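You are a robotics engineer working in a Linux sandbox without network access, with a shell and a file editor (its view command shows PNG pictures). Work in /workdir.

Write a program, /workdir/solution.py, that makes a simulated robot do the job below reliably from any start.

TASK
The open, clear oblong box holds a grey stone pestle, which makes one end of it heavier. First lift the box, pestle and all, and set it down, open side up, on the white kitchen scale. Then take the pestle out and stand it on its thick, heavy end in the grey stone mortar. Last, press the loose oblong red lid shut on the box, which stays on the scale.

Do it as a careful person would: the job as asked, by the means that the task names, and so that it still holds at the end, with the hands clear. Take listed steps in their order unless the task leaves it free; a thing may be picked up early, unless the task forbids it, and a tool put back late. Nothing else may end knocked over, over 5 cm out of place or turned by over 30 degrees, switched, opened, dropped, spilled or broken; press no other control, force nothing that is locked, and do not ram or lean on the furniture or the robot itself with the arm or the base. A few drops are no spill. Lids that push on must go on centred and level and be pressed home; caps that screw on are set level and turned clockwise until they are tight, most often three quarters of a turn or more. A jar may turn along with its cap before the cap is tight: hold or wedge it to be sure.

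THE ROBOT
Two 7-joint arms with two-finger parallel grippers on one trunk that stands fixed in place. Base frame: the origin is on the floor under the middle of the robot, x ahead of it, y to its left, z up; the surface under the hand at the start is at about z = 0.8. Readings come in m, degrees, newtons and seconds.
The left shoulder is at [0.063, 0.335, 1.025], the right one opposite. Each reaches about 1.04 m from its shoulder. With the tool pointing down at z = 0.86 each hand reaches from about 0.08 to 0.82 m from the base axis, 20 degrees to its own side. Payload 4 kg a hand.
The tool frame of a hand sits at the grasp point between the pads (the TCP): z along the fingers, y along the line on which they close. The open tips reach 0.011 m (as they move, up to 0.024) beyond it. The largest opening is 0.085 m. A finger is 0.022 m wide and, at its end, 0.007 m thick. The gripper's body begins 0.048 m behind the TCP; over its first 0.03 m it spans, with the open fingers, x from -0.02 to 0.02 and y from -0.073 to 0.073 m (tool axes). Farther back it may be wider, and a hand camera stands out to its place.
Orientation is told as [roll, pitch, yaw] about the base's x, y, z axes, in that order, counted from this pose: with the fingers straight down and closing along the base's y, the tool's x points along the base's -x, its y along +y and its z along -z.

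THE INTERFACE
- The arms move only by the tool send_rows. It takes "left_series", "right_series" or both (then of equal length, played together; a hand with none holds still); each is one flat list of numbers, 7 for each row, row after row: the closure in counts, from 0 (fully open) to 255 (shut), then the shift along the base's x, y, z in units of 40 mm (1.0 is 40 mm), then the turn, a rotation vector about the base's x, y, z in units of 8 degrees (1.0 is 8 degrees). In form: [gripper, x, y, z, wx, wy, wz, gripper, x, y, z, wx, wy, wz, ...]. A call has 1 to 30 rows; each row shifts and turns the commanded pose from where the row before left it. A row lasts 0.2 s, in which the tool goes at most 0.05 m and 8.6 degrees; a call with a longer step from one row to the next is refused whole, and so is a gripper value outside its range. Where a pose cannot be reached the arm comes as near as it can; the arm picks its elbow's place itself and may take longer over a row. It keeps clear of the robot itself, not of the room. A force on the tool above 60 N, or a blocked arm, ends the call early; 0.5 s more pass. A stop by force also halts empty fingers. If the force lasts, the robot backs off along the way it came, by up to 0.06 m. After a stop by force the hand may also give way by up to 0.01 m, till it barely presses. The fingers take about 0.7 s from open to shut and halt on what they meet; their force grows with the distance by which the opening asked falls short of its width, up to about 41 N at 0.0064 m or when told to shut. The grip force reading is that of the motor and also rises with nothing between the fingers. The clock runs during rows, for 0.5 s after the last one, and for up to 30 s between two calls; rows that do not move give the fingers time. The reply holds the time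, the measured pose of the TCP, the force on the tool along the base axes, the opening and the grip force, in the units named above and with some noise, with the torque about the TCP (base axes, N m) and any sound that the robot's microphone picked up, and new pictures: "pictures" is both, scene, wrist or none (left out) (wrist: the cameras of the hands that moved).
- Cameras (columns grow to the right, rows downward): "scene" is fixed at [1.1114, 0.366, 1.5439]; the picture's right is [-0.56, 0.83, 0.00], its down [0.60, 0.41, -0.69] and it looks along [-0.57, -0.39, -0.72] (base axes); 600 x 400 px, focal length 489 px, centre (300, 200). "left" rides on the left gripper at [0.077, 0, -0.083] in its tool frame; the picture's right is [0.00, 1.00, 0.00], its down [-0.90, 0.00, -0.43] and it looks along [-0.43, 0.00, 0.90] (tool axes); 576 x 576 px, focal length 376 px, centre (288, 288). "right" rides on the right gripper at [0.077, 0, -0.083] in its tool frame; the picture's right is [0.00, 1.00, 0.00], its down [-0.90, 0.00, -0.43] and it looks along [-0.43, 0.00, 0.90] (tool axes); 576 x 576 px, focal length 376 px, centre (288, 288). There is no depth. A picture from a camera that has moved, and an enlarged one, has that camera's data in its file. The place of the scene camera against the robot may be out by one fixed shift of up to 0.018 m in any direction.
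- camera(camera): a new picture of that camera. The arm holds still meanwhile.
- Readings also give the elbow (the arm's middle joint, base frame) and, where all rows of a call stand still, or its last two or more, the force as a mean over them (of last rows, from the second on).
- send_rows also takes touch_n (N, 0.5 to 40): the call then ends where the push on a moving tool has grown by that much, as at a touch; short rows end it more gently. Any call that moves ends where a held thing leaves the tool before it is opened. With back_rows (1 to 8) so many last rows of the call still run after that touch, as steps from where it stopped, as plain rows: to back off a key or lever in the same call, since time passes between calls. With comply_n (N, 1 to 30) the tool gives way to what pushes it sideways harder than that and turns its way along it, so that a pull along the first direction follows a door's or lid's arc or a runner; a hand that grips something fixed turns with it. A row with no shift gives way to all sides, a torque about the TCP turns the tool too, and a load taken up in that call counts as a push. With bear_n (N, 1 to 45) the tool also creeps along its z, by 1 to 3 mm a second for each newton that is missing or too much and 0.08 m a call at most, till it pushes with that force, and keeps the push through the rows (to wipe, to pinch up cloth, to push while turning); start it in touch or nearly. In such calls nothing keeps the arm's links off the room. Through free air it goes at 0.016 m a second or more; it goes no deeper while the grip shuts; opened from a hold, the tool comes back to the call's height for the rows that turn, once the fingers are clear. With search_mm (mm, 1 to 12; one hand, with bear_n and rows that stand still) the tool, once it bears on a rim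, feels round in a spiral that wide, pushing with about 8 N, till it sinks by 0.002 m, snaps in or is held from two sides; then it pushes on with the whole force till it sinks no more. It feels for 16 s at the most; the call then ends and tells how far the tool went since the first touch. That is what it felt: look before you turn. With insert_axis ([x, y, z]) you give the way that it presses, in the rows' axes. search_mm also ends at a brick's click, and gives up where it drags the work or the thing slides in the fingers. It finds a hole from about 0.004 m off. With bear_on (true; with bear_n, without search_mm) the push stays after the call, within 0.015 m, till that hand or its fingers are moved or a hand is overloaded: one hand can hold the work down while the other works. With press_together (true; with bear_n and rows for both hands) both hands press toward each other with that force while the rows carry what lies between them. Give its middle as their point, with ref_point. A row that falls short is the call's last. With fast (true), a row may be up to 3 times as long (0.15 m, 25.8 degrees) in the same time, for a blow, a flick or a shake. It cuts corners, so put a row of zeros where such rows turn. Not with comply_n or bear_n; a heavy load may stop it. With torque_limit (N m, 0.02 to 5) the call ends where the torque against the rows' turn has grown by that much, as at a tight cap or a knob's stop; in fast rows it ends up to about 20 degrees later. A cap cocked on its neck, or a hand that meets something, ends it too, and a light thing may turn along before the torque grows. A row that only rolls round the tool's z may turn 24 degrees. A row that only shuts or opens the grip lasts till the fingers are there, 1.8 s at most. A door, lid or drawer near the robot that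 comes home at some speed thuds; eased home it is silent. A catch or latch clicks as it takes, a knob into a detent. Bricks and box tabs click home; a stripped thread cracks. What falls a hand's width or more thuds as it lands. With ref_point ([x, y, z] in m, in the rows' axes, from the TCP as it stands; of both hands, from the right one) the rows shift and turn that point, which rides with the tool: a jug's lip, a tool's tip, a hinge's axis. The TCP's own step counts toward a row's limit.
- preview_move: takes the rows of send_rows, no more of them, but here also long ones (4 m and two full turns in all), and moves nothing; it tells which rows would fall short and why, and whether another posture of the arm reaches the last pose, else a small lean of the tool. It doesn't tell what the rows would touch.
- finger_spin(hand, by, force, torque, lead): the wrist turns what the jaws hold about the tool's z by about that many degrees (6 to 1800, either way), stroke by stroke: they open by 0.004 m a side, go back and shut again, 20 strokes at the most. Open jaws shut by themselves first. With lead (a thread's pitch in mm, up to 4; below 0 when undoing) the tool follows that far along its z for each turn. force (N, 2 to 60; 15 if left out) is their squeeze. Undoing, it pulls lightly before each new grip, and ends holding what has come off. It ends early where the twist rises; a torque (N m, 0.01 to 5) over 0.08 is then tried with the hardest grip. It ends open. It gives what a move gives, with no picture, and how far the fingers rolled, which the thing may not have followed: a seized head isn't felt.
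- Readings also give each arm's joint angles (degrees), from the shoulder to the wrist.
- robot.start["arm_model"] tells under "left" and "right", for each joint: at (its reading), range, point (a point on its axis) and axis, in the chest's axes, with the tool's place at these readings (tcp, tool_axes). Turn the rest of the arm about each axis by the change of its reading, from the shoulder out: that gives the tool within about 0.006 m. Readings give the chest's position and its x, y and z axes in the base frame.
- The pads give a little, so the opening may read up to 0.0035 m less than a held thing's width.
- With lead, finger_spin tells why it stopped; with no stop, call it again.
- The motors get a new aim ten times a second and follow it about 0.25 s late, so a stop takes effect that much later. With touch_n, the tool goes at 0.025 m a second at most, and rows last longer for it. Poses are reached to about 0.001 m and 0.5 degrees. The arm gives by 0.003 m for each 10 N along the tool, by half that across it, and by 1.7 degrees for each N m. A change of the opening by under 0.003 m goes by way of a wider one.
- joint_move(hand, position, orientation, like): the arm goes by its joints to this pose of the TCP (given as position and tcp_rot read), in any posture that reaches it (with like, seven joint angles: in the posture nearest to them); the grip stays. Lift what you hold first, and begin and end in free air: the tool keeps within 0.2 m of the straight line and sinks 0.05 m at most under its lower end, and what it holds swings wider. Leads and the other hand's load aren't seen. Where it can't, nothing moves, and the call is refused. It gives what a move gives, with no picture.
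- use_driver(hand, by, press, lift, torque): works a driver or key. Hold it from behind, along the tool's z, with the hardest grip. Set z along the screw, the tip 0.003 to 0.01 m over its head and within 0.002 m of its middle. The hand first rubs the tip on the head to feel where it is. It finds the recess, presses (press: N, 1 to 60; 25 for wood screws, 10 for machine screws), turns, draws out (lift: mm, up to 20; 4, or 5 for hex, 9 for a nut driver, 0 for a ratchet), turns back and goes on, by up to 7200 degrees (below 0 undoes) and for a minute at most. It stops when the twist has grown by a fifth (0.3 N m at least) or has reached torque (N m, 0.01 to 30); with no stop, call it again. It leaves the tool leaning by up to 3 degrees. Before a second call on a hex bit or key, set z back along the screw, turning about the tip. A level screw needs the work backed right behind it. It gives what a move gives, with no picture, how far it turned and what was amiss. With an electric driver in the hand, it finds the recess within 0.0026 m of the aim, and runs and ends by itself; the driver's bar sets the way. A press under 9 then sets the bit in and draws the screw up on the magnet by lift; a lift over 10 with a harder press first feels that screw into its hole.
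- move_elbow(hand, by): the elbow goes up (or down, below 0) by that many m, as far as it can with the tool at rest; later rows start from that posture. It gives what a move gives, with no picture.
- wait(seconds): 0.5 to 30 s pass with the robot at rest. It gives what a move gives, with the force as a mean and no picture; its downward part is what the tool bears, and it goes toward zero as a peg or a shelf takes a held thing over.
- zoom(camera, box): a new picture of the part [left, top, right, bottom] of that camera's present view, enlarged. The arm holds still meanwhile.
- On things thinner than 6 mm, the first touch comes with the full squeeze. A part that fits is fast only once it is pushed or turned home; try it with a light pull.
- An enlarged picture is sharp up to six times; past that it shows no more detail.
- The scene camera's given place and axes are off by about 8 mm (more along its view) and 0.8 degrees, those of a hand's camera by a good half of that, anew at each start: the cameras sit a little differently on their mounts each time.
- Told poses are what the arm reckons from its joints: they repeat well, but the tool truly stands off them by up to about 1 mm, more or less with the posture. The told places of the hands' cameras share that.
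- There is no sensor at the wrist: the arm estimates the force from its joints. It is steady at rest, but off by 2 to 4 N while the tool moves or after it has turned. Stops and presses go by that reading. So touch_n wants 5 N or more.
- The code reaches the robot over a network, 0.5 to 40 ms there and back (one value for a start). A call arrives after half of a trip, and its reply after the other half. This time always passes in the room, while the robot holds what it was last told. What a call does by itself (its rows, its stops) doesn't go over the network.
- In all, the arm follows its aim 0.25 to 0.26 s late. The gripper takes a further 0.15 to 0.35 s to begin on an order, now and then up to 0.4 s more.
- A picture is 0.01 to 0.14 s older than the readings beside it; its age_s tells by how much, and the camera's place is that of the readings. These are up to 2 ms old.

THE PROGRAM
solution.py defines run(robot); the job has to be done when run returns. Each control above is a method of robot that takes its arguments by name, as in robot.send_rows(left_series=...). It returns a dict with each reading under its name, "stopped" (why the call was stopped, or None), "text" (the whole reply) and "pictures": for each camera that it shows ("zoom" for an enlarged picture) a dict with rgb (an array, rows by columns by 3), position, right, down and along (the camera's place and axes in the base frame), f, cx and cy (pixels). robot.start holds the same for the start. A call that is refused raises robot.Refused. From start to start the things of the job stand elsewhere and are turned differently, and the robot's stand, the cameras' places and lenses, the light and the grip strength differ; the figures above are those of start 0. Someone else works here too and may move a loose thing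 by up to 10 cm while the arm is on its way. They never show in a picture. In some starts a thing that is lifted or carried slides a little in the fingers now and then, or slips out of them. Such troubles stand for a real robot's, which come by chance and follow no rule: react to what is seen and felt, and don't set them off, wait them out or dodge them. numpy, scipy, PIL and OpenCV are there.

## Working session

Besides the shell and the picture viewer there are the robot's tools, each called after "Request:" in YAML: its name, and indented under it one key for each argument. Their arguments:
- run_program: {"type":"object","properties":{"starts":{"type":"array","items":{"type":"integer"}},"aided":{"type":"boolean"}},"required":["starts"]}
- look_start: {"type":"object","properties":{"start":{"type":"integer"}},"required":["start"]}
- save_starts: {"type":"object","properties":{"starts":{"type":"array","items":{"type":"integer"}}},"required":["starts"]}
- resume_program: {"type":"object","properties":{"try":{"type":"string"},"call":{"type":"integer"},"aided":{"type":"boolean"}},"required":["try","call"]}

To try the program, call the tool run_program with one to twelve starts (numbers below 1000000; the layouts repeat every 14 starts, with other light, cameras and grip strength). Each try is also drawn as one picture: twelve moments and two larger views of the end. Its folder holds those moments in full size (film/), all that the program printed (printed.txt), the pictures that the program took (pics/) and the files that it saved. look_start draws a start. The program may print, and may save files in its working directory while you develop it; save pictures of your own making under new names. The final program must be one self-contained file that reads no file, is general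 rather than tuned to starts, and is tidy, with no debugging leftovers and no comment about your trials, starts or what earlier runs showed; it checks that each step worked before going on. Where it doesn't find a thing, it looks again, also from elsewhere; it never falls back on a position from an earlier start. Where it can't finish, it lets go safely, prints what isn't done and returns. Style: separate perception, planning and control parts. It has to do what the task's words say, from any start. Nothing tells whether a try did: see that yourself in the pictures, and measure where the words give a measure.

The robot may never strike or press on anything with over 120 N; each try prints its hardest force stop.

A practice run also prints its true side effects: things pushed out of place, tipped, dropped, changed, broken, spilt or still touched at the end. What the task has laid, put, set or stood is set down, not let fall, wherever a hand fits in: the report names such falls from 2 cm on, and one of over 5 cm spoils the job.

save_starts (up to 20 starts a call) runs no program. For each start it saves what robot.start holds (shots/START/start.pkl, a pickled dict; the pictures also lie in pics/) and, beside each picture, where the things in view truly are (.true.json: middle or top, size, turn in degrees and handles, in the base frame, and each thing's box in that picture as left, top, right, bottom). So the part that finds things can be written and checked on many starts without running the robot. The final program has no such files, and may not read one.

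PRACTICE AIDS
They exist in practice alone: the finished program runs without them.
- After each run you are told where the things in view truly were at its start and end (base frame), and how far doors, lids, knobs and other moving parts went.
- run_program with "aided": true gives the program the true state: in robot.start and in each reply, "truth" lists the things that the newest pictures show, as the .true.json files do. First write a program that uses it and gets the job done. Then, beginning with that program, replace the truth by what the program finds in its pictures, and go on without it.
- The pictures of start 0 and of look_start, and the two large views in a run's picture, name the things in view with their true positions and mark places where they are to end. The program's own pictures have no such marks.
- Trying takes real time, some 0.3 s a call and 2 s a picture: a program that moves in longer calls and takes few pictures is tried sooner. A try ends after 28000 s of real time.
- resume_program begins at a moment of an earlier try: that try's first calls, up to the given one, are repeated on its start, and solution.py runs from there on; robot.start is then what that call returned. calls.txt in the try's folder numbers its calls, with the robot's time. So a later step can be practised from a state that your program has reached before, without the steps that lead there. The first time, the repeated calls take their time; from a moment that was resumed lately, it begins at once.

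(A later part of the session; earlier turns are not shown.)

```bash
cd /workdir && ls && wc -l src/*.py && cat build.sh && cat src/a_common.py src/b1_views.py
```

```text
__pycache__
body.py
build.sh
kin.py
lib0.py
mont.py
pics
rep.sh
runs
shots
solution.py
src
st11.py
start0
tmp
  103 src/a_common.py
  146 src/b1_views.py
  178 src/b2_stereo.py
  113 src/b3_outlines.py
   75 src/b4_rim.py
  212 src/c2_paths.py
  137 src/c_planning.py
  149 src/d_control.py
  163 src/dev_collect.py
   63 src/dev_log.py
    2 src/dev_model.py
   22 src/dev_t.py
  149 src/e1_workplace.py
  262 src/e2_job.py
 1774 total
#!/bin/sh
cd /workdir; cat src/a_common.py src/b[0-9]*.py src/c_planning.py src/c2_paths.py src/d_control.py src/e[0-9]*.py "$@" > solution.py; python3 -m py_compile solution.py; wc -l solution.py
"""Set the box on the scale, stand the pestle in the mortar, press the lid shut.

Lengths are in metres and angles in degrees. A pose is a 4 x 4 matrix in the base frame.
"""
from collections import namedtuple
from itertools import product

import cv2
import numpy as np
from scipy import ndimage
from scipy.optimize import least_squares
from scipy.spatial import KDTree
from scipy.spatial.transform import Rotation


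class Trouble(Exception):
    """A step did not go as planned; the message says what was seen or felt."""


# ======================================================================================
# Geometry
# ======================================================================================

UP = np.array([0.0, 0.0, 1.0])
TOOL_DOWN = np.diag([-1.0, 1.0, -1.0, 1.0])


def shift(x=0.0, y=0.0, z=0.0):
    pose = np.eye(4)
    pose[:3, 3] = x, y, z
    return pose


def spin(axis, degrees):
    pose = np.eye(4)
    pose[:3, :3] = Rotation.from_euler(axis, degrees, degrees=True).as_matrix()
    return pose


def twist(values):
    """The pose made of a shift and a rotation vector in radians."""
    pose = shift(*values[:3])
    pose[:3, :3] = Rotation.from_rotvec(values[3:]).as_matrix()
    return pose


def aim(heading, lean):
    """The tool pointing down but for a lean toward the heading, its camera behind."""
    return spin("z", heading) @ spin("y", -lean) @ TOOL_DOWN


def raised(pose, height):
    return shift(z=height) @ pose


def apply(pose, points):
    return np.asarray(points) @ pose[:3, :3].T + pose[:3, 3]


def unit(vector):
    return np.asarray(vector) / np.linalg.norm(vector, axis=-1, keepdims=True)


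def bearing(vector):
    return np.degrees(np.arctan2(vector[1], vector[0]))


def tilt(pose):
    return np.degrees(np.arccos(np.clip(pose[2, 2], -1, 1)))


def difference(start, end):
    """The shift and the rotation vector (degrees) from one pose to another, in base axes."""
    turn = Rotation.from_matrix(end[..., :3, :3] @ np.swapaxes(start[..., :3, :3], -1, -2))
    return end[..., :3, 3] - start[..., :3, 3], turn.as_rotvec(degrees=True)


def apart(start, end):
    """The distance and the angle between two poses."""
    return tuple(np.linalg.norm(part, axis=-1) for part in difference(start, end))


def between(start, end, share):
    """The pose that lies this share of the straight way from start to end."""
    offset, turn = difference(start, end)
    pose = start.copy()
    pose[..., :3, 3] += share * offset
    pose[..., :3, :3] = Rotation.from_rotvec(share * turn, degrees=True).as_matrix() @ start[..., :3, :3]
    return pose


def level_gap(first, second):
    """How far apart two poses are, seen from above."""
    return np.linalg.norm(first[:2, 3] - second[:2, 3])


def levelled(pose, height):
    return shift(*pose[:2, 3], height) @ spin("z", bearing(pose[:3, 0]))


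def like(pose, other):
    """Of the two poses of an oblong thing that look the same, the one nearer to the other."""
    return pose @ spin("z", 180 * (pose[:3, 0] @ other[:3, 0] < 0))


# ======================================================================================
# Perception
# ======================================================================================

class View:
    """A picture with the pose of its camera, corrected for how the camera sits on its mount."""

    def __init__(self, picture, mount=np.eye(4), opening=None):
        self.rgb = np.asarray(picture["rgb"], np.float32)
        self.told = shift(*picture["position"])
        axes = np.transpose([picture["right"], picture["down"], picture["along"]])
        self.told[:3, :3] = Rotation.from_matrix(axes).as_matrix()
        self.pose = self.told @ mount
        self.lens = np.array([[picture["f"], 0, picture["cx"] - 0.5],
                              [0, picture["f"], picture["cy"] - 0.5], [0, 0, 1]])
        rows, columns = np.indices(self.rgb.shape[:2])
        across, down = (columns - picture["cx"]) / picture["f"], (rows - picture["cy"]) / picture["f"]
        self.clear = np.ones(rows.shape, bool)
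        if opening is not None:
            self.clear = down < np.select([abs(across) < 3.5 * opening - 0.045, abs(across) < 0.48],
                                          [0.6, 0.06], 0.25)

    @property
    def grey(self):
        return self.rgb.mean(2)

    @property
    def to_rays(self):
        """Takes (column, row, 1) to the direction in which that pixel looks."""
        return self.pose[:3, :3] @ np.linalg.inv(self.lens)

    def project(self, points):
        image = apply(np.linalg.inv(self.pose), points) @ self.lens.T
        return image[..., :2] / np.maximum(image[..., 2:], 1e-3)

    def rays(self, pixels):
        return np.insert(pixels, 2, 1, axis=-1) @ self.to_rays.T

    def at_height(self, pixels, height):
        """The points at that height which these pixels show."""
        rays = self.rays(np.asarray(pixels, float))
        depth = (height - self.pose[2, 3]) / np.minimum(rays[..., 2], -1e-3)
        return self.pose[:3, 3] + rays * depth[..., None]

    def sample(self, image, points):
        """The image's values where the points show; zero outside of it."""
        pixels = self.project(points).astype(np.float32)
        grid = pixels.reshape(-1, *pixels.shape[-2:])
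        values = cv2.remap(image.astype(np.float32), grid, None, cv2.INTER_LINEAR)
        return values.reshape(pixels.shape[:-1] + image.shape[2:])


def level_grid(centre, reach, cell):
    """Points of a level square around the centre; the first index runs along x."""
    steps = np.arange(-round(reach / cell), round(reach / cell) + 1) * cell
    x, y = np.meshgrid(steps, steps, indexing="ij")
    return centre + np.dstack([x, y, 0 * x])


def blurred(image, sigma):
    return cv2.GaussianBlur(image.astype(np.float32), (0, 0), sigma)


def detail(grey):
    return blurred(grey, 0.7) - blurred(grey, 4)


def summit(before, peak, after):
    """Where the parabola through three neighbouring values peaks, from the middle one."""
    return np.clip(0.5 * (after - before) / np.maximum(2 * peak - before - after, 1e-6), -1, 1)


def counter_matches(first, second, grid, search, half=13):
    """Pairs of pixels that show the same speckles of the counter in two views."""
    tops = [detail(view.sample(view.grey, grid)) for view in (first, second)]
    seen = np.minimum(*(view.sample(view.clear, grid) for view in (first, second)))
    seen = ndimage.minimum_filter(seen, 2 * half + 9) > 0.99
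    edge = half + search
    pairs = []
    for i in range(edge, len(grid) - edge, 14):
        for j in range(edge, len(grid) - edge, 14):
            patch = tops[0][i - half:i + half + 1, j - half:j + half + 1]
            grain = np.median(abs(patch))
            if not seen[i, j] or grain < 1.5 or abs(patch).max() > 6 * grain:
                continue
            around = tops[1][i - edge:i + edge + 1, j - edge:j + edge + 1]
            score = cv2.matchTemplate(around, patch, cv2.TM_CCOEFF_NORMED)
            a, b = np.unravel_index(score.argmax(), score.shape)
            if score[a, b] > 0.65 and 0 < min(a, b) and max(a, b) < 2 * search:
                offset = [a - search + summit(*score[a - 1:a + 2, b]),
                          b - search + summit(*score[a, b - 1:b + 2]), 0]
                pairs.append([grid[i, j], grid[i, j] + offset * (grid[1, 1] - grid[0, 0])])
    pairs = np.reshape(pairs, (-1, 2, 3))
    return first.project(pairs[:, 0]), second.project(pairs[:, 1])


def calibrate(pictures, spot):
    """The hand camera's mount error and the counter's height, from views of it round a spot.

    The arm's told pose may be a little off in each view, which the fit allows for.
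    """
    views = [View(picture, opening=0) for picture in pictures]
    spread = np.r_[0.02, 0.004, 0.004, 0.007, [0.008] * 3, ([0.0005] * 3 + [0.0015] * 3) * len(views)]

    def adopt(values):
        for view, slip in zip(views, values[7:].reshape(-1, 6)):
            view.pose = view.told @ twist(values[1:7] + slip)
        return spot[2] + values[0]

    def misfit(values):
        height = adopt(values)
        gaps = [b.project(a.at_height(in_a, height)) - in_b for a, b, in_a, in_b in pairs]
        return np.r_[np.arcsinh(np.vstack(gaps).ravel() / 0.3), values / spread]

    values = np.zeros(len(spread))
    for search in (32, 6):
        grid = level_grid(np.r_[spot[:2], adopt(values)], 0.28, 0.001)
        pairs = [(a, b, *counter_matches(a, b, grid, search))
                 for i, a in enumerate(views) for b in views[:i]]
        if sum(len(pair[2]) > 15 for pair in pairs) < len(views):
            raise Trouble("too little of the counter shows to check the hand camera")
        values = least_squares(misfit, values, x_scale=spread, ftol=1e-5, max_nfev=25).x
    if np.median(abs(misfit(values))) > 1:
        raise Trouble("the hand camera's views of the counter disagree")
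    return twist(values[1:7]), adopt(values)


def align(first, second, spot):
    """Corrects the second view's pose a little, till both agree on the counter round the spot.

    Gives the pixels of the first view where they do.
    """
    in_first, in_second = counter_matches(first, second, level_grid(spot, 0.28, 0.001), 6)
    if len(in_first) < 15:
        raise Trouble("too little of the counter shows to judge depth")
    points, told = first.at_height(in_first, spot[2]), second.pose
    spread = np.array([0.0002] * 3 + [0.0003] * 3)

    def misfit(values):
        second.pose = told @ twist(values)
        return np.r_[np.arcsinh((second.project(points) - in_second).ravel() / 0.3), values / spread]

    misfit(least_squares(misfit, np.zeros(6), x_scale=spread).x)
    return in_first
```

```bash
cd /workdir && cat src/d_control.py src/c2_paths.py
```

```text
# ======================================================================================
# Control
# ======================================================================================

FULL_OPENING = 0.0853


class Link:
    """The robot and its latest readings."""

    def __init__(self, robot):
        self.robot = robot
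        self.readings = dict(robot.start)

    def call(self, name, **arguments):
        try:
            reply = getattr(self.robot, name)(**arguments)
        except self.robot.Refused as refusal:
            raise Trouble(f"{name} was refused: {refusal}") from refusal
        self.readings.update(reply)
        return reply


class Hand:
    """One arm with its gripper and its camera."""

    def __init__(self, link, side):
        self.link, self.side = link, side
        self.arm = Arm(link.robot.start, side)
        self.closure = 0
        self.mount = None
        self.parked = False
        self.aimed = self.pose

    def reading(self, name):
        return np.array(self.link.readings[f"{self.side}_{name}"])

    @property
    def pose(self):
        return shift(*self.reading("position")) @ spin("xyz", self.reading("tcp_rot")) @ TOOL_DOWN

    @property
    def posture(self):
        return self.reading("joint angles")

    @property
    def width(self):
        return float(self.reading("grip_width"))

    @property
    def handicap(self):
        """What it costs to turn to this hand."""
        return 0.3 * self.parked + 0.3 * (self.mount is None)

    def send(self, rows, **options):
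        series = [float(value) for row in rows for value in row]
        return self.link.call("send_rows", **{f"{self.side}_series": series}, **options)

    def grip(self, opening):
        self.closure = round(255 * (1 - min(opening, FULL_OPENING) / FULL_OPENING))
        self.send([[self.closure, 0, 0, 0, 0, 0, 0]])

    def rows(self, poses, speed):
        """Rows through the poses in straight lines, easing into and out of each."""
        rows, start = [], self.aimed
        for end in poses:
            offset, turn = difference(start, end)
            distance, angle = apart(start, end)
            length = max(distance / (0.2 * speed), angle / 8, 1e-6)
            if length > 2:
                count = int(np.ceil(length)) + 1
                shares = np.r_[0.5, np.ones(count - 2), 0.5]
            else:
                shares = np.ones(int(np.ceil(length)))
            for share in shares / shares.sum():
                rows.append([self.closure, *(share * offset / 0.04), *(share * turn / 8)])
            start = end
        return rows

    def follow(self, poses, speed, **options):
        """Goes through the poses in straight lines; returns why it was stopped, if it was."""
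        rows = self.rows(poses, speed)
        for first in range(0, len(rows), 30):
            stopped = self.send(rows[first:first + 30], **options)["stopped"]
            if stopped:
                self.aimed = self.pose
                return stopped
        self.aimed = poses[-1]
        return None

    def move(self, *poses, speed=0.2, slack=0.01):
        """Goes through the poses in free air, and checks that it got there."""
        stopped = self.follow(poses, speed)
        if stopped:
            raise Trouble(f"the {self.side} hand was {stopped}")
        distance, angle = apart(self.pose, poses[-1])
        if distance > slack or angle > 4:
            self.aimed = self.pose
            raise Trouble(f"the {self.side} hand fell {distance:.3f} m, {angle:.0f} degrees short")

    def feel(self, pose, force, speed=0.022):
        """Creeps toward the pose, or through poses; tells whether a touch of that force ended it."""
        return bool(self.follow(np.reshape(pose, (-1, 4, 4)), speed, touch_n=force))

    def press(self, force):
        """Bears down with that force and lifts off; gives the force felt and how far it sank."""
        start = self.pose
        self.send([[self.closure, 0, 0, 0, 0, 0, 0]] * 12, bear_n=force)
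        felt, sunk = np.linalg.norm(self.reading("wrist_force")), apart(start, self.pose)[0]
        self.follow([raised(self.aimed, 0.06)], 0.1)
        self.aimed = self.pose
        return felt, sunk

    def rise(self, floor):
        """Goes straight up till all of the hand is above the floor."""
        goal = overhead(self.aimed, floor)
        if apart(goal, self.aimed)[0] > 0.005 and self.follow([goal], 0.15):
            self.move(goal, speed=0.1, slack=0.05)

    def go(self, posture, floor):
        """Goes to the posture by its joints, with the hand above the floor."""
        self.rise(floor)
        for hop in self.arm.transit(self.posture, posture, floor):
            self.hop(hop)

    def hop(self, posture, splits=2):
        pose = self.arm.forward(posture[None])[0][0]
        angles = Rotation.from_matrix((pose @ TOOL_DOWN)[:3, :3]).as_euler("xyz", degrees=True)
        try:
            reply = self.link.call("joint_move", hand=self.side, position=pose[:3, 3].tolist(),
                                   orientation=angles.tolist(), like=posture.tolist())
        except Trouble:
            if not splits:
                raise
            self.hop((self.posture + posture) / 2, splits - 1)
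            self.hop(posture, splits - 1)
        else:
            self.aimed = self.pose if reply["stopped"] else pose
            if reply["stopped"]:
                raise Trouble(f"the {self.side} hand was stopped: {reply['stopped']}")

    def picture(self):
        self.link.call("wait", seconds=0.5)
        return self.link.call("camera", camera=self.side)["pictures"][self.side]

    def view(self):
        return View(self.picture(), self.mount, self.width)


Route = namedtuple("Route", "cost hand index posture")


def best_route(hands, paths, extra=0, then=None, fresh_camera=0):
    """The hand, the path and the first posture that cost least.

    `then` holds paths and their costs, one of which the same hand has to take afterwards;
    `fresh_camera` is the cost of a hand whose camera is not checked yet.
    """
    best = Route(np.inf, None, None, None)
    for hand in hands:
        costs, postures, _ = hand.arm.routes(paths, hand.posture)
        costs += extra + hand.handicap + fresh_camera * (hand.mount is None)
        if then:
            costs += (hand.arm.routes(then[0])[0] + then[1]).min()
        if costs.min() < best.cost:
            best = Route(costs.min(), hand, costs.argmin(), postures[costs.argmin()])
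    if best.hand is None:
        raise Trouble("it is out of reach")
    return best


def crowding(paths, obstacles, balls=HAND_BALLS):
    """For each path, a cost that grows as the balls that ride on it pass close to obstacles."""
    paths = np.asarray(paths)
    starts, ends = paths[:, :-1].reshape(-1, 4, 4), paths[:, 1:].reshape(-1, 4, 4)
    poses = np.array([between(starts, ends, share) for share in np.linspace(0, 1, 6)])
    centres = balls[:, :3] @ np.swapaxes(poses[..., :3, :3], -1, -2) + poses[..., None, :3, 3]
    gaps = KDTree(obstacles).query(centres, distance_upper_bound=0.1)[0] - balls[:, 3]
    gaps = gaps.reshape(6, len(paths), -1, len(balls)).min((0, 2))
    return 4 * (np.maximum(0, 1 - gaps / 0.03) ** 2).sum(1)


def overhead(pose, floor):
    """The pose, raised till all of the hand is above the floor."""
    return raised(pose, max(0, floor - apply(pose, HAND_OUTLINE)[:, 2].min()))


def parking_paths(arm):
    spot = shift(*arm.shoulder) @ shift(0.2, np.copysign(0.17, arm.shoulder[1]), 0.13)
    return [[spot @ aim(heading, 0)] for heading in range(0, 360, 45)]


def calibration_paths(spot):
    """Views of one spot from different sides and distances."""
    stations = ((0.3, -55, 0, 0), (0.45, 0, 18, 12), (0.31, 0, -18, -12), (0.45, 55, 0, 0))
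    return [[looking_at(spot, distance, aim(heading, 0) @ spin("xyz", [roll, 9 + pitch, yaw]))
             for distance, yaw, pitch, roll in stations] for heading in range(0, 360, 30)]


def stereo_paths(target, distance, slant, floor):
    """Pairs of poses side by side that look at the target, best at that slant, and their costs."""
    step = shift(y=0.0075 + distance / 16)
    paths, costs = [], []
    for lean in (0, 15, 30, 45):
        for heading in bearing(target) + np.array([-35, 0, 35] if lean else [0]):
            for turn in range(0, 360, 45):
                pose = looking_at(target, distance, aim(heading, lean) @ spin("yz", [9, turn]))
                pose = overhead(pose, floor)
                paths.append([pose @ np.linalg.inv(step), pose @ step])
                costs.append(abs(lean - slant) / 30 + 20 * apart(pose, looking_at(target, distance, pose))[0])
    return paths, np.array(costs)


def box_grip(box, pestle, flip):
    """The tool in the box's frame, astride the long wall by the pestle's weight and clear of it."""
    weight, thick_end = apply(np.linalg.inv(box) @ pestle, [[0.014, 0, 0], [0.05, 0, 0]])
    return shift(0.8 * weight[0], -np.copysign(0.041, thick_end[1]), -0.007) @ aim(flip, 0)


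def box_path(box, spot, grip, floor):
    """Viewing the box, over it, at it, lifted, over the spot, down on it, and clear again."""
    pick, place = box @ grip, spot @ grip
    lifted = raised(pick, 0.056)
    return [overhead(looking_at(box[:3, 3], 0.24, pick), floor), lifted, pick, lifted,
            raised(place, lifted[2, 3] - place[2, 3]), place, overhead(place, floor)]


def pestle_grips(pestle):
    """The tool in the pestle's frame: from above if it lies, from any side if it is propped up."""
    propped = pestle[2, 0] < -0.6
    hold = shift(-0.035 if propped else -0.005) @ aim(0, 16) @ shift(z=-0.0125)
    return [spin("x", roll) @ hold for roll in (range(0, 360, 20) if propped else [0])]


def pestle_pick_path(pick, floor):
    """Over the pestle, facing it, at it, and lifted."""
    facing = pick @ shift(z=-0.07)
    return [overhead(facing, floor), facing, pick, overhead(pick, floor + 0.02)]


def pestle_stand_paths(grip, mortar, floor):
    """For each heading: behind the mortar, over it, in it, backed off, and clear again."""
    paths = []
    for heading in bearing(mortar[:3, 3]) + np.arange(105, 256, 5):
        upright = shift(z=PESTLE_HALF - MORTAR_DEPTH) @ spin("z", heading) @ spin("y", 90)
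        place = mortar @ upright @ grip
        place[:2, 3] -= 0.008 * unit(place[:2, 2])
        back = place @ shift(z=-0.09)
        paths.append([overhead(back, floor), raised(place, MORTAR_DEPTH + 0.045), place, back,
                      overhead(back, floor)])
    return paths


def box_options(hands, box, pestle, scale, mortar, obstacles, floor):
    """Spots on the scale with ways to grip the box; the costs count the pestle's way out too."""
    grip = pestle_grips(pestle)[0]
    spots = [pan(scale) @ shift(z=BOX_HEIGHT) @ spin("z", yaw) for yaw in range(0, 360, 30)]
    picks = [pestle_pick_path(spot @ np.linalg.inv(box) @ pestle @ grip, floor) for spot in spots]
    stands = pestle_stand_paths(grip, mortar, floor)
    onward = np.min([hand.arm.routes(picks)[0] + crowding(picks, obstacles) + hand.handicap
                     + (hand.arm.routes(stands)[0] + crowding(stands, obstacles)).min()
                     for hand in hands], axis=0)
    options = [(spot, flip) for spot in spots for flip in (0, 180)]
    return options, np.repeat(np.minimum(onward, 30), 2)


def pan(scale):
    """The middle of the scale's weighing surface, clear of its display and its key."""
    return scale @ shift(0.018)


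def lid_grip(heading, lean):
    """The tool in the lid's frame, astride the raised rim of the short end toward x."""
    depth = LID_RECESS - 0.011 * abs(np.sin(np.radians(lean)))
    return shift(0.079, 0, -depth) @ aim(heading, lean) @ shift(z=-FINGER_TIP)


def hooking_on(seat):
    """The lid's way onto the box, which leaves little play.

    Tilted, the lid hooks its far end over the rim, then one side. It keeps drawing the box along
    while it comes down, so that all of the play is on the side that is still to go on.
    """
    #          along    across   above  roll  pitch
    stages = [(-0.005, -0.0045, 0.042, 8, -7),
              (-0.005, -0.0045, 0.02, 8, -7),
              (0.002, -0.0045, 0.02, 8, -7),
              (0.004, -0.0045, 0.01, 8, 0),
              (0.004, 0.0025, 0.01, 8, 0),
              (0.004, 0.0055, 0.0, 0, 0)]
    return [seat @ shift(along, across, above - LID_SKIRT) @ spin("xy", angles) @ shift(z=LID_SKIRT)
            for along, across, above, *angles in stages]


def lid_path(lid, way, grip, floor):
    """Over the way's end, viewing that, viewing the lid, at it, lifted, the way, and clear."""
    pick, place = lid @ grip, way[-1] @ grip
    see_place, see_lid = looking_at(way[-1][:3, 3], 0.22, place), looking_at(lid[:3, 3], 0.22, pick)
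    lifted = raised(pick, max(way[0][2, 3] - lid[2, 3] - 0.01, 0.035))
    return [overhead(see_place, floor), see_place, see_lid, pick, lifted,
            *(pose @ grip for pose in way), overhead(place, floor)]


def lid_options(lid, seat, way_to, bystanders, box, floor):
    """Ways to take the lid to the seat, as (lid, seat, grip), with their paths and costs.

    The lid and the seat are turned so that x points to the end that is held.
    """
    options, paths, costs = [], [], []
    for lean, heading, end, turn in product((0, -10, 10, -20, 20, -30), (90, 270), (0, 180), (0, 180)):
        start, goal, grip = lid @ spin("z", end), seat @ spin("z", turn), lid_grip(heading, lean)
        path = lid_path(start, way_to(goal), grip, floor)
        distance, angle = apart(path[4], path[5])
        options.append((start, goal, grip))
        paths.append(path)
        costs.append(abs(lean) / 15 + abs(lean + 9) / 40 + 2 * distance + angle / 90
                     + crowding([path[4:6]], bystanders, lid_balls(grip))[0])
    return options, paths, costs + crowding(paths, np.vstack([bystanders, box]))


def lid_balls(grip):
    """Balls at the corners of the held lid, in the tool's frame."""
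    corners = apply(np.linalg.inv(grip), oblong(0.15, 0.078, 0, -0.015)[::8])
    return np.insert(corners, 3, 0.012, axis=1)


def nudge_paths(lid, floor):
    """Pushes with shut fingers on the side of a cocked lid that hangs low."""
    sides = [(spin("z", turn), half) for turn, half in ((0, 0.0856), (90, 0.049), (180, 0.0856), (270, 0.049))]
    turn, half = min(sides, key=lambda side: (lid @ side[0])[2, 0])
    edge = lid @ turn @ shift(half + 0.007, 0, -0.012)
    level = shift(*edge[:3, 3]) @ spin("z", bearing(edge[:3, 0]))
    paths = []
    for heading in (90, 270):
        for lean in (0, -15, 15):
            start, end = (level @ shift(out) @ aim(heading, lean) @ shift(z=-FINGER_TIP)
                          for out in (0.008, -0.005))
            paths.append([overhead(start, floor), start, end])
    return paths


def press_paths(lid, floor):
    """Down onto the middle of the lid with shut fingers."""
    spot = shift(*lid[:3, 3]) @ shift(z=FINGER_TIP - LID_RECESS)
    poses = [spot @ aim(heading, 0) for heading in range(0, 360, 45)]
    return [[overhead(pose, floor), pose] for pose in poses]


def on_scale(box, scale):
    return level_gap(box, pan(scale)) < 0.025 and abs(box[2, 3] - scale[2, 3] - BOX_HEIGHT) < 0.005


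def stands_in(pestle, mortar):
    foot = apply(np.linalg.inv(mortar) @ pestle, [PESTLE_HALF, 0, 0])
    return pestle[2, 0] < -0.97 and np.linalg.norm(foot[:2]) < 0.035 and foot[2] < 0.03 - MORTAR_DEPTH


def seated(lid, box):
    return tilt(lid) < 3.5 and level_gap(lid, box) < 0.03 and abs(lid[2, 3] - box[2, 3] - LID_ON_RIM + 0.001) < 0.004
```

```bash
cd /workdir && cat src/e1_workplace.py src/e2_job.py
```

```text
Sight = namedtuple("Sight", "views cloud target time")


class Workplace:
    """What the robot has seen of the counter, and the looks that keep that up to date."""

    def __init__(self, robot):
        self.link = Link(robot)
        self.hands = [Hand(self.link, side) for side in ("left", "right")]
        self.counter = 0.8
        self.middle = np.array([0.6, 0.0, self.counter])
        self.things = {}
        self.haunts = []
        self.clutter = np.empty((0, 3))
        self.sight = None

    @property
    def floor(self):
        """The height above which a hand moves freely."""
        return self.counter + 0.2

    def obstacles(self, *names):
        """Points on the tall clutter that was seen, and on these things of the job."""
        points = self.clutter
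        for haunt in self.haunts:
            points = points[np.linalg.norm(points[:, :2] - haunt[:2, 3], axis=1) > 0.1]
        shapes = {"box": rim_stretches()[0][:, ::4].reshape(-1, 3),
                  "mortar": oblong(0.125, 0.125, 0.0625),
                  "pestle": np.outer(np.linspace(-0.085, 0.085, 18), [1, 0, 0])}
        return np.vstack([points] + [apply(self.things[name], shapes[name]) for name in names])

    def park(self, hand):
        if not hand.parked:
            hand.go(best_route([hand], parking_paths(hand.arm)).posture, self.floor)
            hand.parked = True

    def take_up(self, route):
        """Gets the other hand out of the way and this one to the start of its route."""
        for other in self.hands:
            if other is not route.hand:
                self.park(other)
        route.hand.parked = False
        route.hand.go(route.posture, self.floor)
        return route.hand

    def glance(self):
        """Notes where the fixed camera shows the lid and the scale, roughly."""
        for _ in range(2):
            views = [View(self.link.call("camera", camera="scene")["pictures"]["scene"])]
            found = {"lid": find_lid(views, self.counter + LID_HEIGHT),
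                     "scale": find_scale(views, self.counter)}
            self.things.update({name: pose for name, pose in found.items() if pose is not None})
            if self.things:
                self.middle[:2] = next(iter(self.things.values()))[:2, 3]
                return
            for hand in self.hands:
                self.park(hand)

    def check_camera(self, hand):
        """Finds out, once, how the hand's camera sits on its mount."""
        outward = (self.middle - hand.arm.shoulder) * [1, 1, 0]
        for reach in (0.64, 0.72, 0.55):
            if hand.mount is not None:
                return
            spot = self.middle - unit(outward) * (np.linalg.norm(outward) - reach)
            try:
                paths = calibration_paths(spot)
                route = best_route([hand], paths)
                self.take_up(route).grip(FULL_OPENING)
                pictures = []
                for pose in paths[route.index]:
                    hand.move(pose)
                    pictures.append(hand.picture())
                hand.mount, self.counter = calibrate(pictures, spot)
            except Trouble as trouble:
                print(f"Checking the {hand.side} camera: {trouble}")
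        if hand.mount is None:
            raise Trouble(f"the {hand.side} camera could not be checked")

    def look(self, target, distance, slant=0):
        """Two views of the target from side by side, and the points that they show."""
        last = self.sight
        if (last and last.time == self.link.readings["time"]
                and np.linalg.norm(last.target - np.r_[target, distance]) < 0.04):
            return last
        paths, costs = stereo_paths(target, distance, slant, self.floor)
        route = best_route(self.hands, paths, costs, fresh_camera=2)
        if route.hand.mount is None:
            self.check_camera(route.hand)
            route = best_route([route.hand], paths, costs)
        hand = self.take_up(route)
        if hand.closure:
            hand.grip(FULL_OPENING)
        views = [hand.view()]
        hand.move(paths[route.index][1], slack=0.03)
        views.append(hand.view())
        cloud = stereo(*views, self.counter, target)
        self.clutter = thinned(np.vstack([self.clutter, tall_points(cloud, self.counter)]), 0.005)
        self.sight = Sight(views, cloud, np.r_[target, distance], self.link.readings["time"])
        return self.sight

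    def recognise(self, name, sight, hint, reach):
        if name == "scale":
            return find_scale(sight.views, self.counter)
        if name == "lid":
            return find_lid(sight.views, max(hint[2, 3], self.counter + LID_HEIGHT))
        if name == "mortar":
            return find_mortar(sight.cloud, self.counter)
        if name == "box":
            scale = find_scale(sight.views, self.counter)
            if scale is not None:
                self.things["scale"] = like(scale, self.things["scale"])
            return find_box(sight.views, hint, reach, self.things["scale"])
        return find_pestle(sight.cloud, sight.views[0].pose[:3, 3], hint, reach,
                           find_mortar(sight.cloud, self.counter))

    def search(self, name):
        """Looks from high up where the thing was last seen, then all round that place."""
        centre = self.things[name][:3, 3] if name in self.things else self.middle
        turns = bearing(centre) + np.array([0, -60, 60, -120, 120, 180])
        for spot in [centre] + [apply(shift(*centre) @ spin("z", turn), [0.2, 0, 0]) for turn in turns]:
            try:
                pose = self.recognise(name, self.look(spot, 0.52), shift(*spot), 0.28)
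            except Trouble as trouble:
                print(f"Looking for the {name}: {trouble}")
                continue
            if pose is not None:
                self.things[name] = pose
                return
        raise Trouble(f"the {name} is nowhere in sight")

    def locate(self, name):
        """The thing's pose, from a close look; it is searched for if it is not where it was."""
        for slant in (0, 15, 30):
            if name not in self.things:
                self.search(name)
            hint = self.things[name]
            steep = name == "mortar" or name == "pestle" and hint[2, 0] < -0.6
            pose = self.recognise(name, self.look(hint[:3, 3], 0.31, 35 if steep else slant), hint, 0.11)
            if pose is None:
                self.search(name)
                continue
            self.things[name] = pose
            self.haunts.append(pose)
            if level_gap(pose, hint) < 0.06:
                return pose
        raise Trouble(f"the {name} does not show clearly")


HOLDS = {"box": (0.004, 0.012), "pestle": (0.015, 0.04), "lid": (0.009, 0.015)}


def check_hold(hand, name):
    thinnest, thickest = HOLDS[name]
    if not thinnest < hand.width < thickest:
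        raise Trouble(f"the {name} is not firmly in the fingers (opening {hand.width:.4f} m)")


def put_back(hand, pick, lifted, posture=None):
    """Sets down what the hand still holds, if it can then where it was picked up, and lets go."""
    if hand.width > 0.004 and level_gap(hand.pose, pick) > 0.015:
        try:
            hand.move(raised(hand.aimed, max(0, lifted[2, 3] - hand.aimed[2, 3])), slack=0.03)
            if posture is not None:
                hand.go(posture, 0)
            hand.move(lifted, speed=0.12)
        except Trouble as trouble:
            print(f"Putting back: {trouble}")
    if hand.width > 0.004:
        hand.feel(raised(hand.aimed, pick[2, 3] - hand.aimed[2, 3]), 9)
    hand.grip(hand.width + 0.016)


class Job:
    """The steps of the job. Each looks first, and returns True if it sees that it is done."""

    def __init__(self, robot):
        self.place = Workplace(robot)
        self.things = self.place.things
        self.lid_home = None
        self.nudges = 0
        self.pressed = False

    def get_bearings(self):
        self.place.glance()
        self.place.locate("scale")
        self.place.locate("mortar")
        return True

    def box_onto_scale(self):
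        box = self.place.locate("box")
        self.things.setdefault("pestle", box)
        pestle = self.place.locate("pestle")
        if on_scale(box, self.things["scale"]):
            return True
        self.carry_box(box, pestle)
        return False

    def carry_box(self, box, pestle):
        place = self.place
        scale = place.locate("scale")
        laden = level_gap(pestle, box) < 0.05
        load = pestle if laden else box
        options, costs = box_options(place.hands, box, load, scale, self.things["mortar"],
                                     place.obstacles("mortar"), place.floor)
        paths = [box_path(box, spot, box_grip(box, load, flip), place.floor) for spot, flip in options]
        route = best_route(place.hands, paths, laden * costs + crowding(paths, place.obstacles("mortar")))
        place.check_camera(route.hand)
        hand = place.take_up(route)
        spot, flip = options[route.index]
        grip = box_grip(box, load, flip)

        seen = find_box([hand.view()], box, 0.02, scale)
        if seen is None or level_gap(seen, box) > 0.01:
            raise Trouble("the box is not where it was")
        pick, lifted, over, down = box_path(like(seen, box), spot, grip, place.floor)[2:6]
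        hand.grip(0.022)
        hand.move(lifted)
        if hand.feel(pick, 8) and apart(hand.pose, pick)[0] > 0.01:
            raise Trouble("the fingers met something on their way down the box's wall")
        try:
            hand.grip(0)
            check_hold(hand, "box")
            firm = hand.width
            hand.move(lifted, speed=0.1)
            check_hold(hand, "box")
            if hand.width > firm + 0.0012:
                raise Trouble("the box has tilted in the fingers")
            hand.move(over, speed=0.15)
            hand.feel(raised(down, -0.002), 14)
        except Trouble:
            put_back(hand, pick, lifted)
            raise
        hand.grip(0.022)
        self.things["box"] = spot
        if laden:
            self.things["pestle"] = spot @ np.linalg.inv(box) @ pestle

    def pestle_into_mortar(self):
        place = self.place
        mortar, pestle = place.locate("mortar"), place.locate("pestle")
        if stands_in(pestle, mortar):
            return True
        grips = pestle_grips(pestle)
        picks = [pestle_pick_path(pestle @ grip, place.floor) for grip in grips]
        stands = pestle_stand_paths(grips[0], mortar, place.floor)
        obstacles = place.obstacles("mortar")
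        stand_costs = crowding(stands, obstacles)
        route = best_route(place.hands, picks, crowding(picks, obstacles), then=(stands, stand_costs))
        hand = place.take_up(route)
        _, facing, pick, lifted = picks[route.index]
        hand.grip(0.043)
        hand.move(facing, pick @ shift(z=-0.035))
        if hand.feel(pick, 8) and apart(hand.pose, pick)[0] > 0.008:
            hand.move(facing)
            raise Trouble("the fingers met something on their way to the pestle")
        posture = None
        try:
            hand.grip(0)
            check_hold(hand, "pestle")
            hand.move(lifted, speed=0.15)
            check_hold(hand, "pestle")
            posture = hand.posture
            route = best_route([hand], stands, stand_costs)
            hand.go(route.posture, place.floor)
            check_hold(hand, "pestle")
            _, over, down, _, _ = stands[route.index]
            hand.move(over, speed=0.12)
            touched = hand.feel(raised(down, -0.015), 9)
            check_hold(hand, "pestle")
            if not touched or hand.pose[2, 3] > down[2, 3] + 0.04:
                raise Trouble("the pestle did not come down on the mortar's floor")
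        except Trouble:
            put_back(hand, pick, lifted, posture)
            raise
        hand.grip(hand.width + 0.008)
        hand.grip(0.055)
        self.things["pestle"] = down @ np.linalg.inv(grips[0])
        hand.move(hand.aimed @ shift(z=-0.09), speed=0.07, slack=0.03)
        return False

    def lid_onto_box(self):
        place = self.place
        lid, box = place.locate("lid"), self.things["box"]
        if seated(lid, box):
            return True
        if level_gap(lid, box) < 0.04 and lid[2, 3] > box[2, 3] - 0.01:
            if tilt(lid) > 3.5 and self.nudges < 2:
                self.nudges += 1
                self.nudge(lid)
            else:
                self.carry_lid(lid, self.lid_home, onto_box=False)
            return False
        if self.lid_home is None:
            self.lid_home = levelled(lid, place.counter + LID_HEIGHT)
        self.nudges = 0
        box = place.locate("box")
        if on_scale(box, self.things["scale"]):
            self.carry_lid(lid, raised(box, LID_ON_RIM), onto_box=True)
        else:
            self.carry_box(box, self.things["pestle"])
        return False

    def carry_lid(self, lid, seat, onto_box):
        place = self.place
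        if tilt(lid) < 3.5 and abs(lid[2, 3] - place.counter - LID_HEIGHT) < 0.004:
            lid = levelled(lid, place.counter + LID_HEIGHT)
        way_to = hooking_on if onto_box else lambda seat: [raised(seat, 0.1), seat]
        options, paths, costs = lid_options(lid, seat, way_to, place.obstacles("mortar", "pestle"),
                                            place.obstacles("box"), place.floor)
        route = best_route(place.hands, paths, costs)
        place.check_camera(route.hand)
        hand = place.take_up(route)
        lid, seat, grip = options[route.index]
        see_seat, see_lid = paths[route.index][1:3]

        if onto_box:
            views = []
            for step in (-0.015, 0.015):
                hand.move(see_seat @ shift(y=step))
                views.append(hand.view())
            box = find_box(views, raised(seat, -LID_ON_RIM), 0.02, self.things["scale"])
            if box is None or level_gap(box, seat) > 0.01:
                raise Trouble("the box is not where it was")
            self.things["box"] = box
            seat = raised(like(box, seat), LID_ON_RIM)
        hand.grip(0.024)
        hand.move(see_lid)
        lid = follow_lid(hand.view(), lid)
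        if lid is None:
            raise Trouble("the lid is not where it was")
        pick, lifted, over, *way = lid_path(lid, way_to(seat), grip, place.floor)[3:-1]
        hand.move(raised(pick, 0.014))
        hand.feel(raised(pick, -0.002), 6)
        try:
            hand.grip(0)
            check_hold(hand, "lid")
            hand.move(lifted, over)
            check_hold(hand, "lid")
        except Trouble:
            put_back(hand, pick, lifted)
            raise
        self.things["lid"] = seat
        hand.feel(way, 10, speed=0.015)
        hand.view()
        hand.grip(0.02)

    def nudge(self, lid):
        paths = nudge_paths(lid, self.place.floor)
        route = best_route(self.place.hands, paths, np.resize([0, 0.5, 0.5], len(paths)))
        hand = self.place.take_up(route)
        _, start, end = paths[route.index]
        hand.grip(0)
        hand.move(raised(start, 0.035))
        hand.feel(start, 6)
        hand.follow([end], 0.015)
        hand.move(start)

    def press_lid(self):
        place = self.place
        if not self.lid_onto_box():
            self.pressed = False
            return False
        lid = self.things["lid"]
        if self.pressed:
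            if level_gap(lid, pan(self.things["scale"])) > 0.04:
                raise Trouble("the box has slid toward the scale's edge")
            return True
        paths = press_paths(lid, place.floor)
        route = best_route(place.hands, paths, crowding(paths, place.obstacles("mortar", "pestle")))
        hand = place.take_up(route)
        touch = paths[route.index][1]
        hand.grip(0)
        hand.move(raised(touch, 0.015))
        hand.feel(raised(touch, -0.006), 6)
        if apart(hand.pose, touch)[0] < 0.005:
            force, sunk = hand.press(40)
            self.pressed = force > 33 and sunk < 0.012
        return False

    def achieve(self, step, attempts):
        """Repeats a step till it sees that it is done."""
        for _ in range(attempts):
            try:
                if step():
                    return True
            except Trouble as trouble:
                print(f"{step.__name__}: {trouble}")
        return False

    def withdraw(self):
        for hand in self.place.hands:
            try:
                hand.rise(self.place.floor)
            except Trouble as trouble:
                print(f"Withdrawing: {trouble}")


def run(robot):
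    job = Job(robot)
    steps = [(job.get_bearings, 2, "finding the scale and the mortar"),
             (job.box_onto_scale, 7, "setting the box on the scale"),
             (job.pestle_into_mortar, 7, "standing the pestle in the mortar"),
             (job.press_lid, 9, "pressing the lid shut on the box"),
             (job.pestle_into_mortar, 4, "seeing that the pestle still stands")]
    while steps and job.achieve(*steps[0][:2]):
        steps.pop(0)
    job.withdraw()
    print("Not done: " + "; ".join(step[2] for step in steps) if steps else "The job is done.")
```

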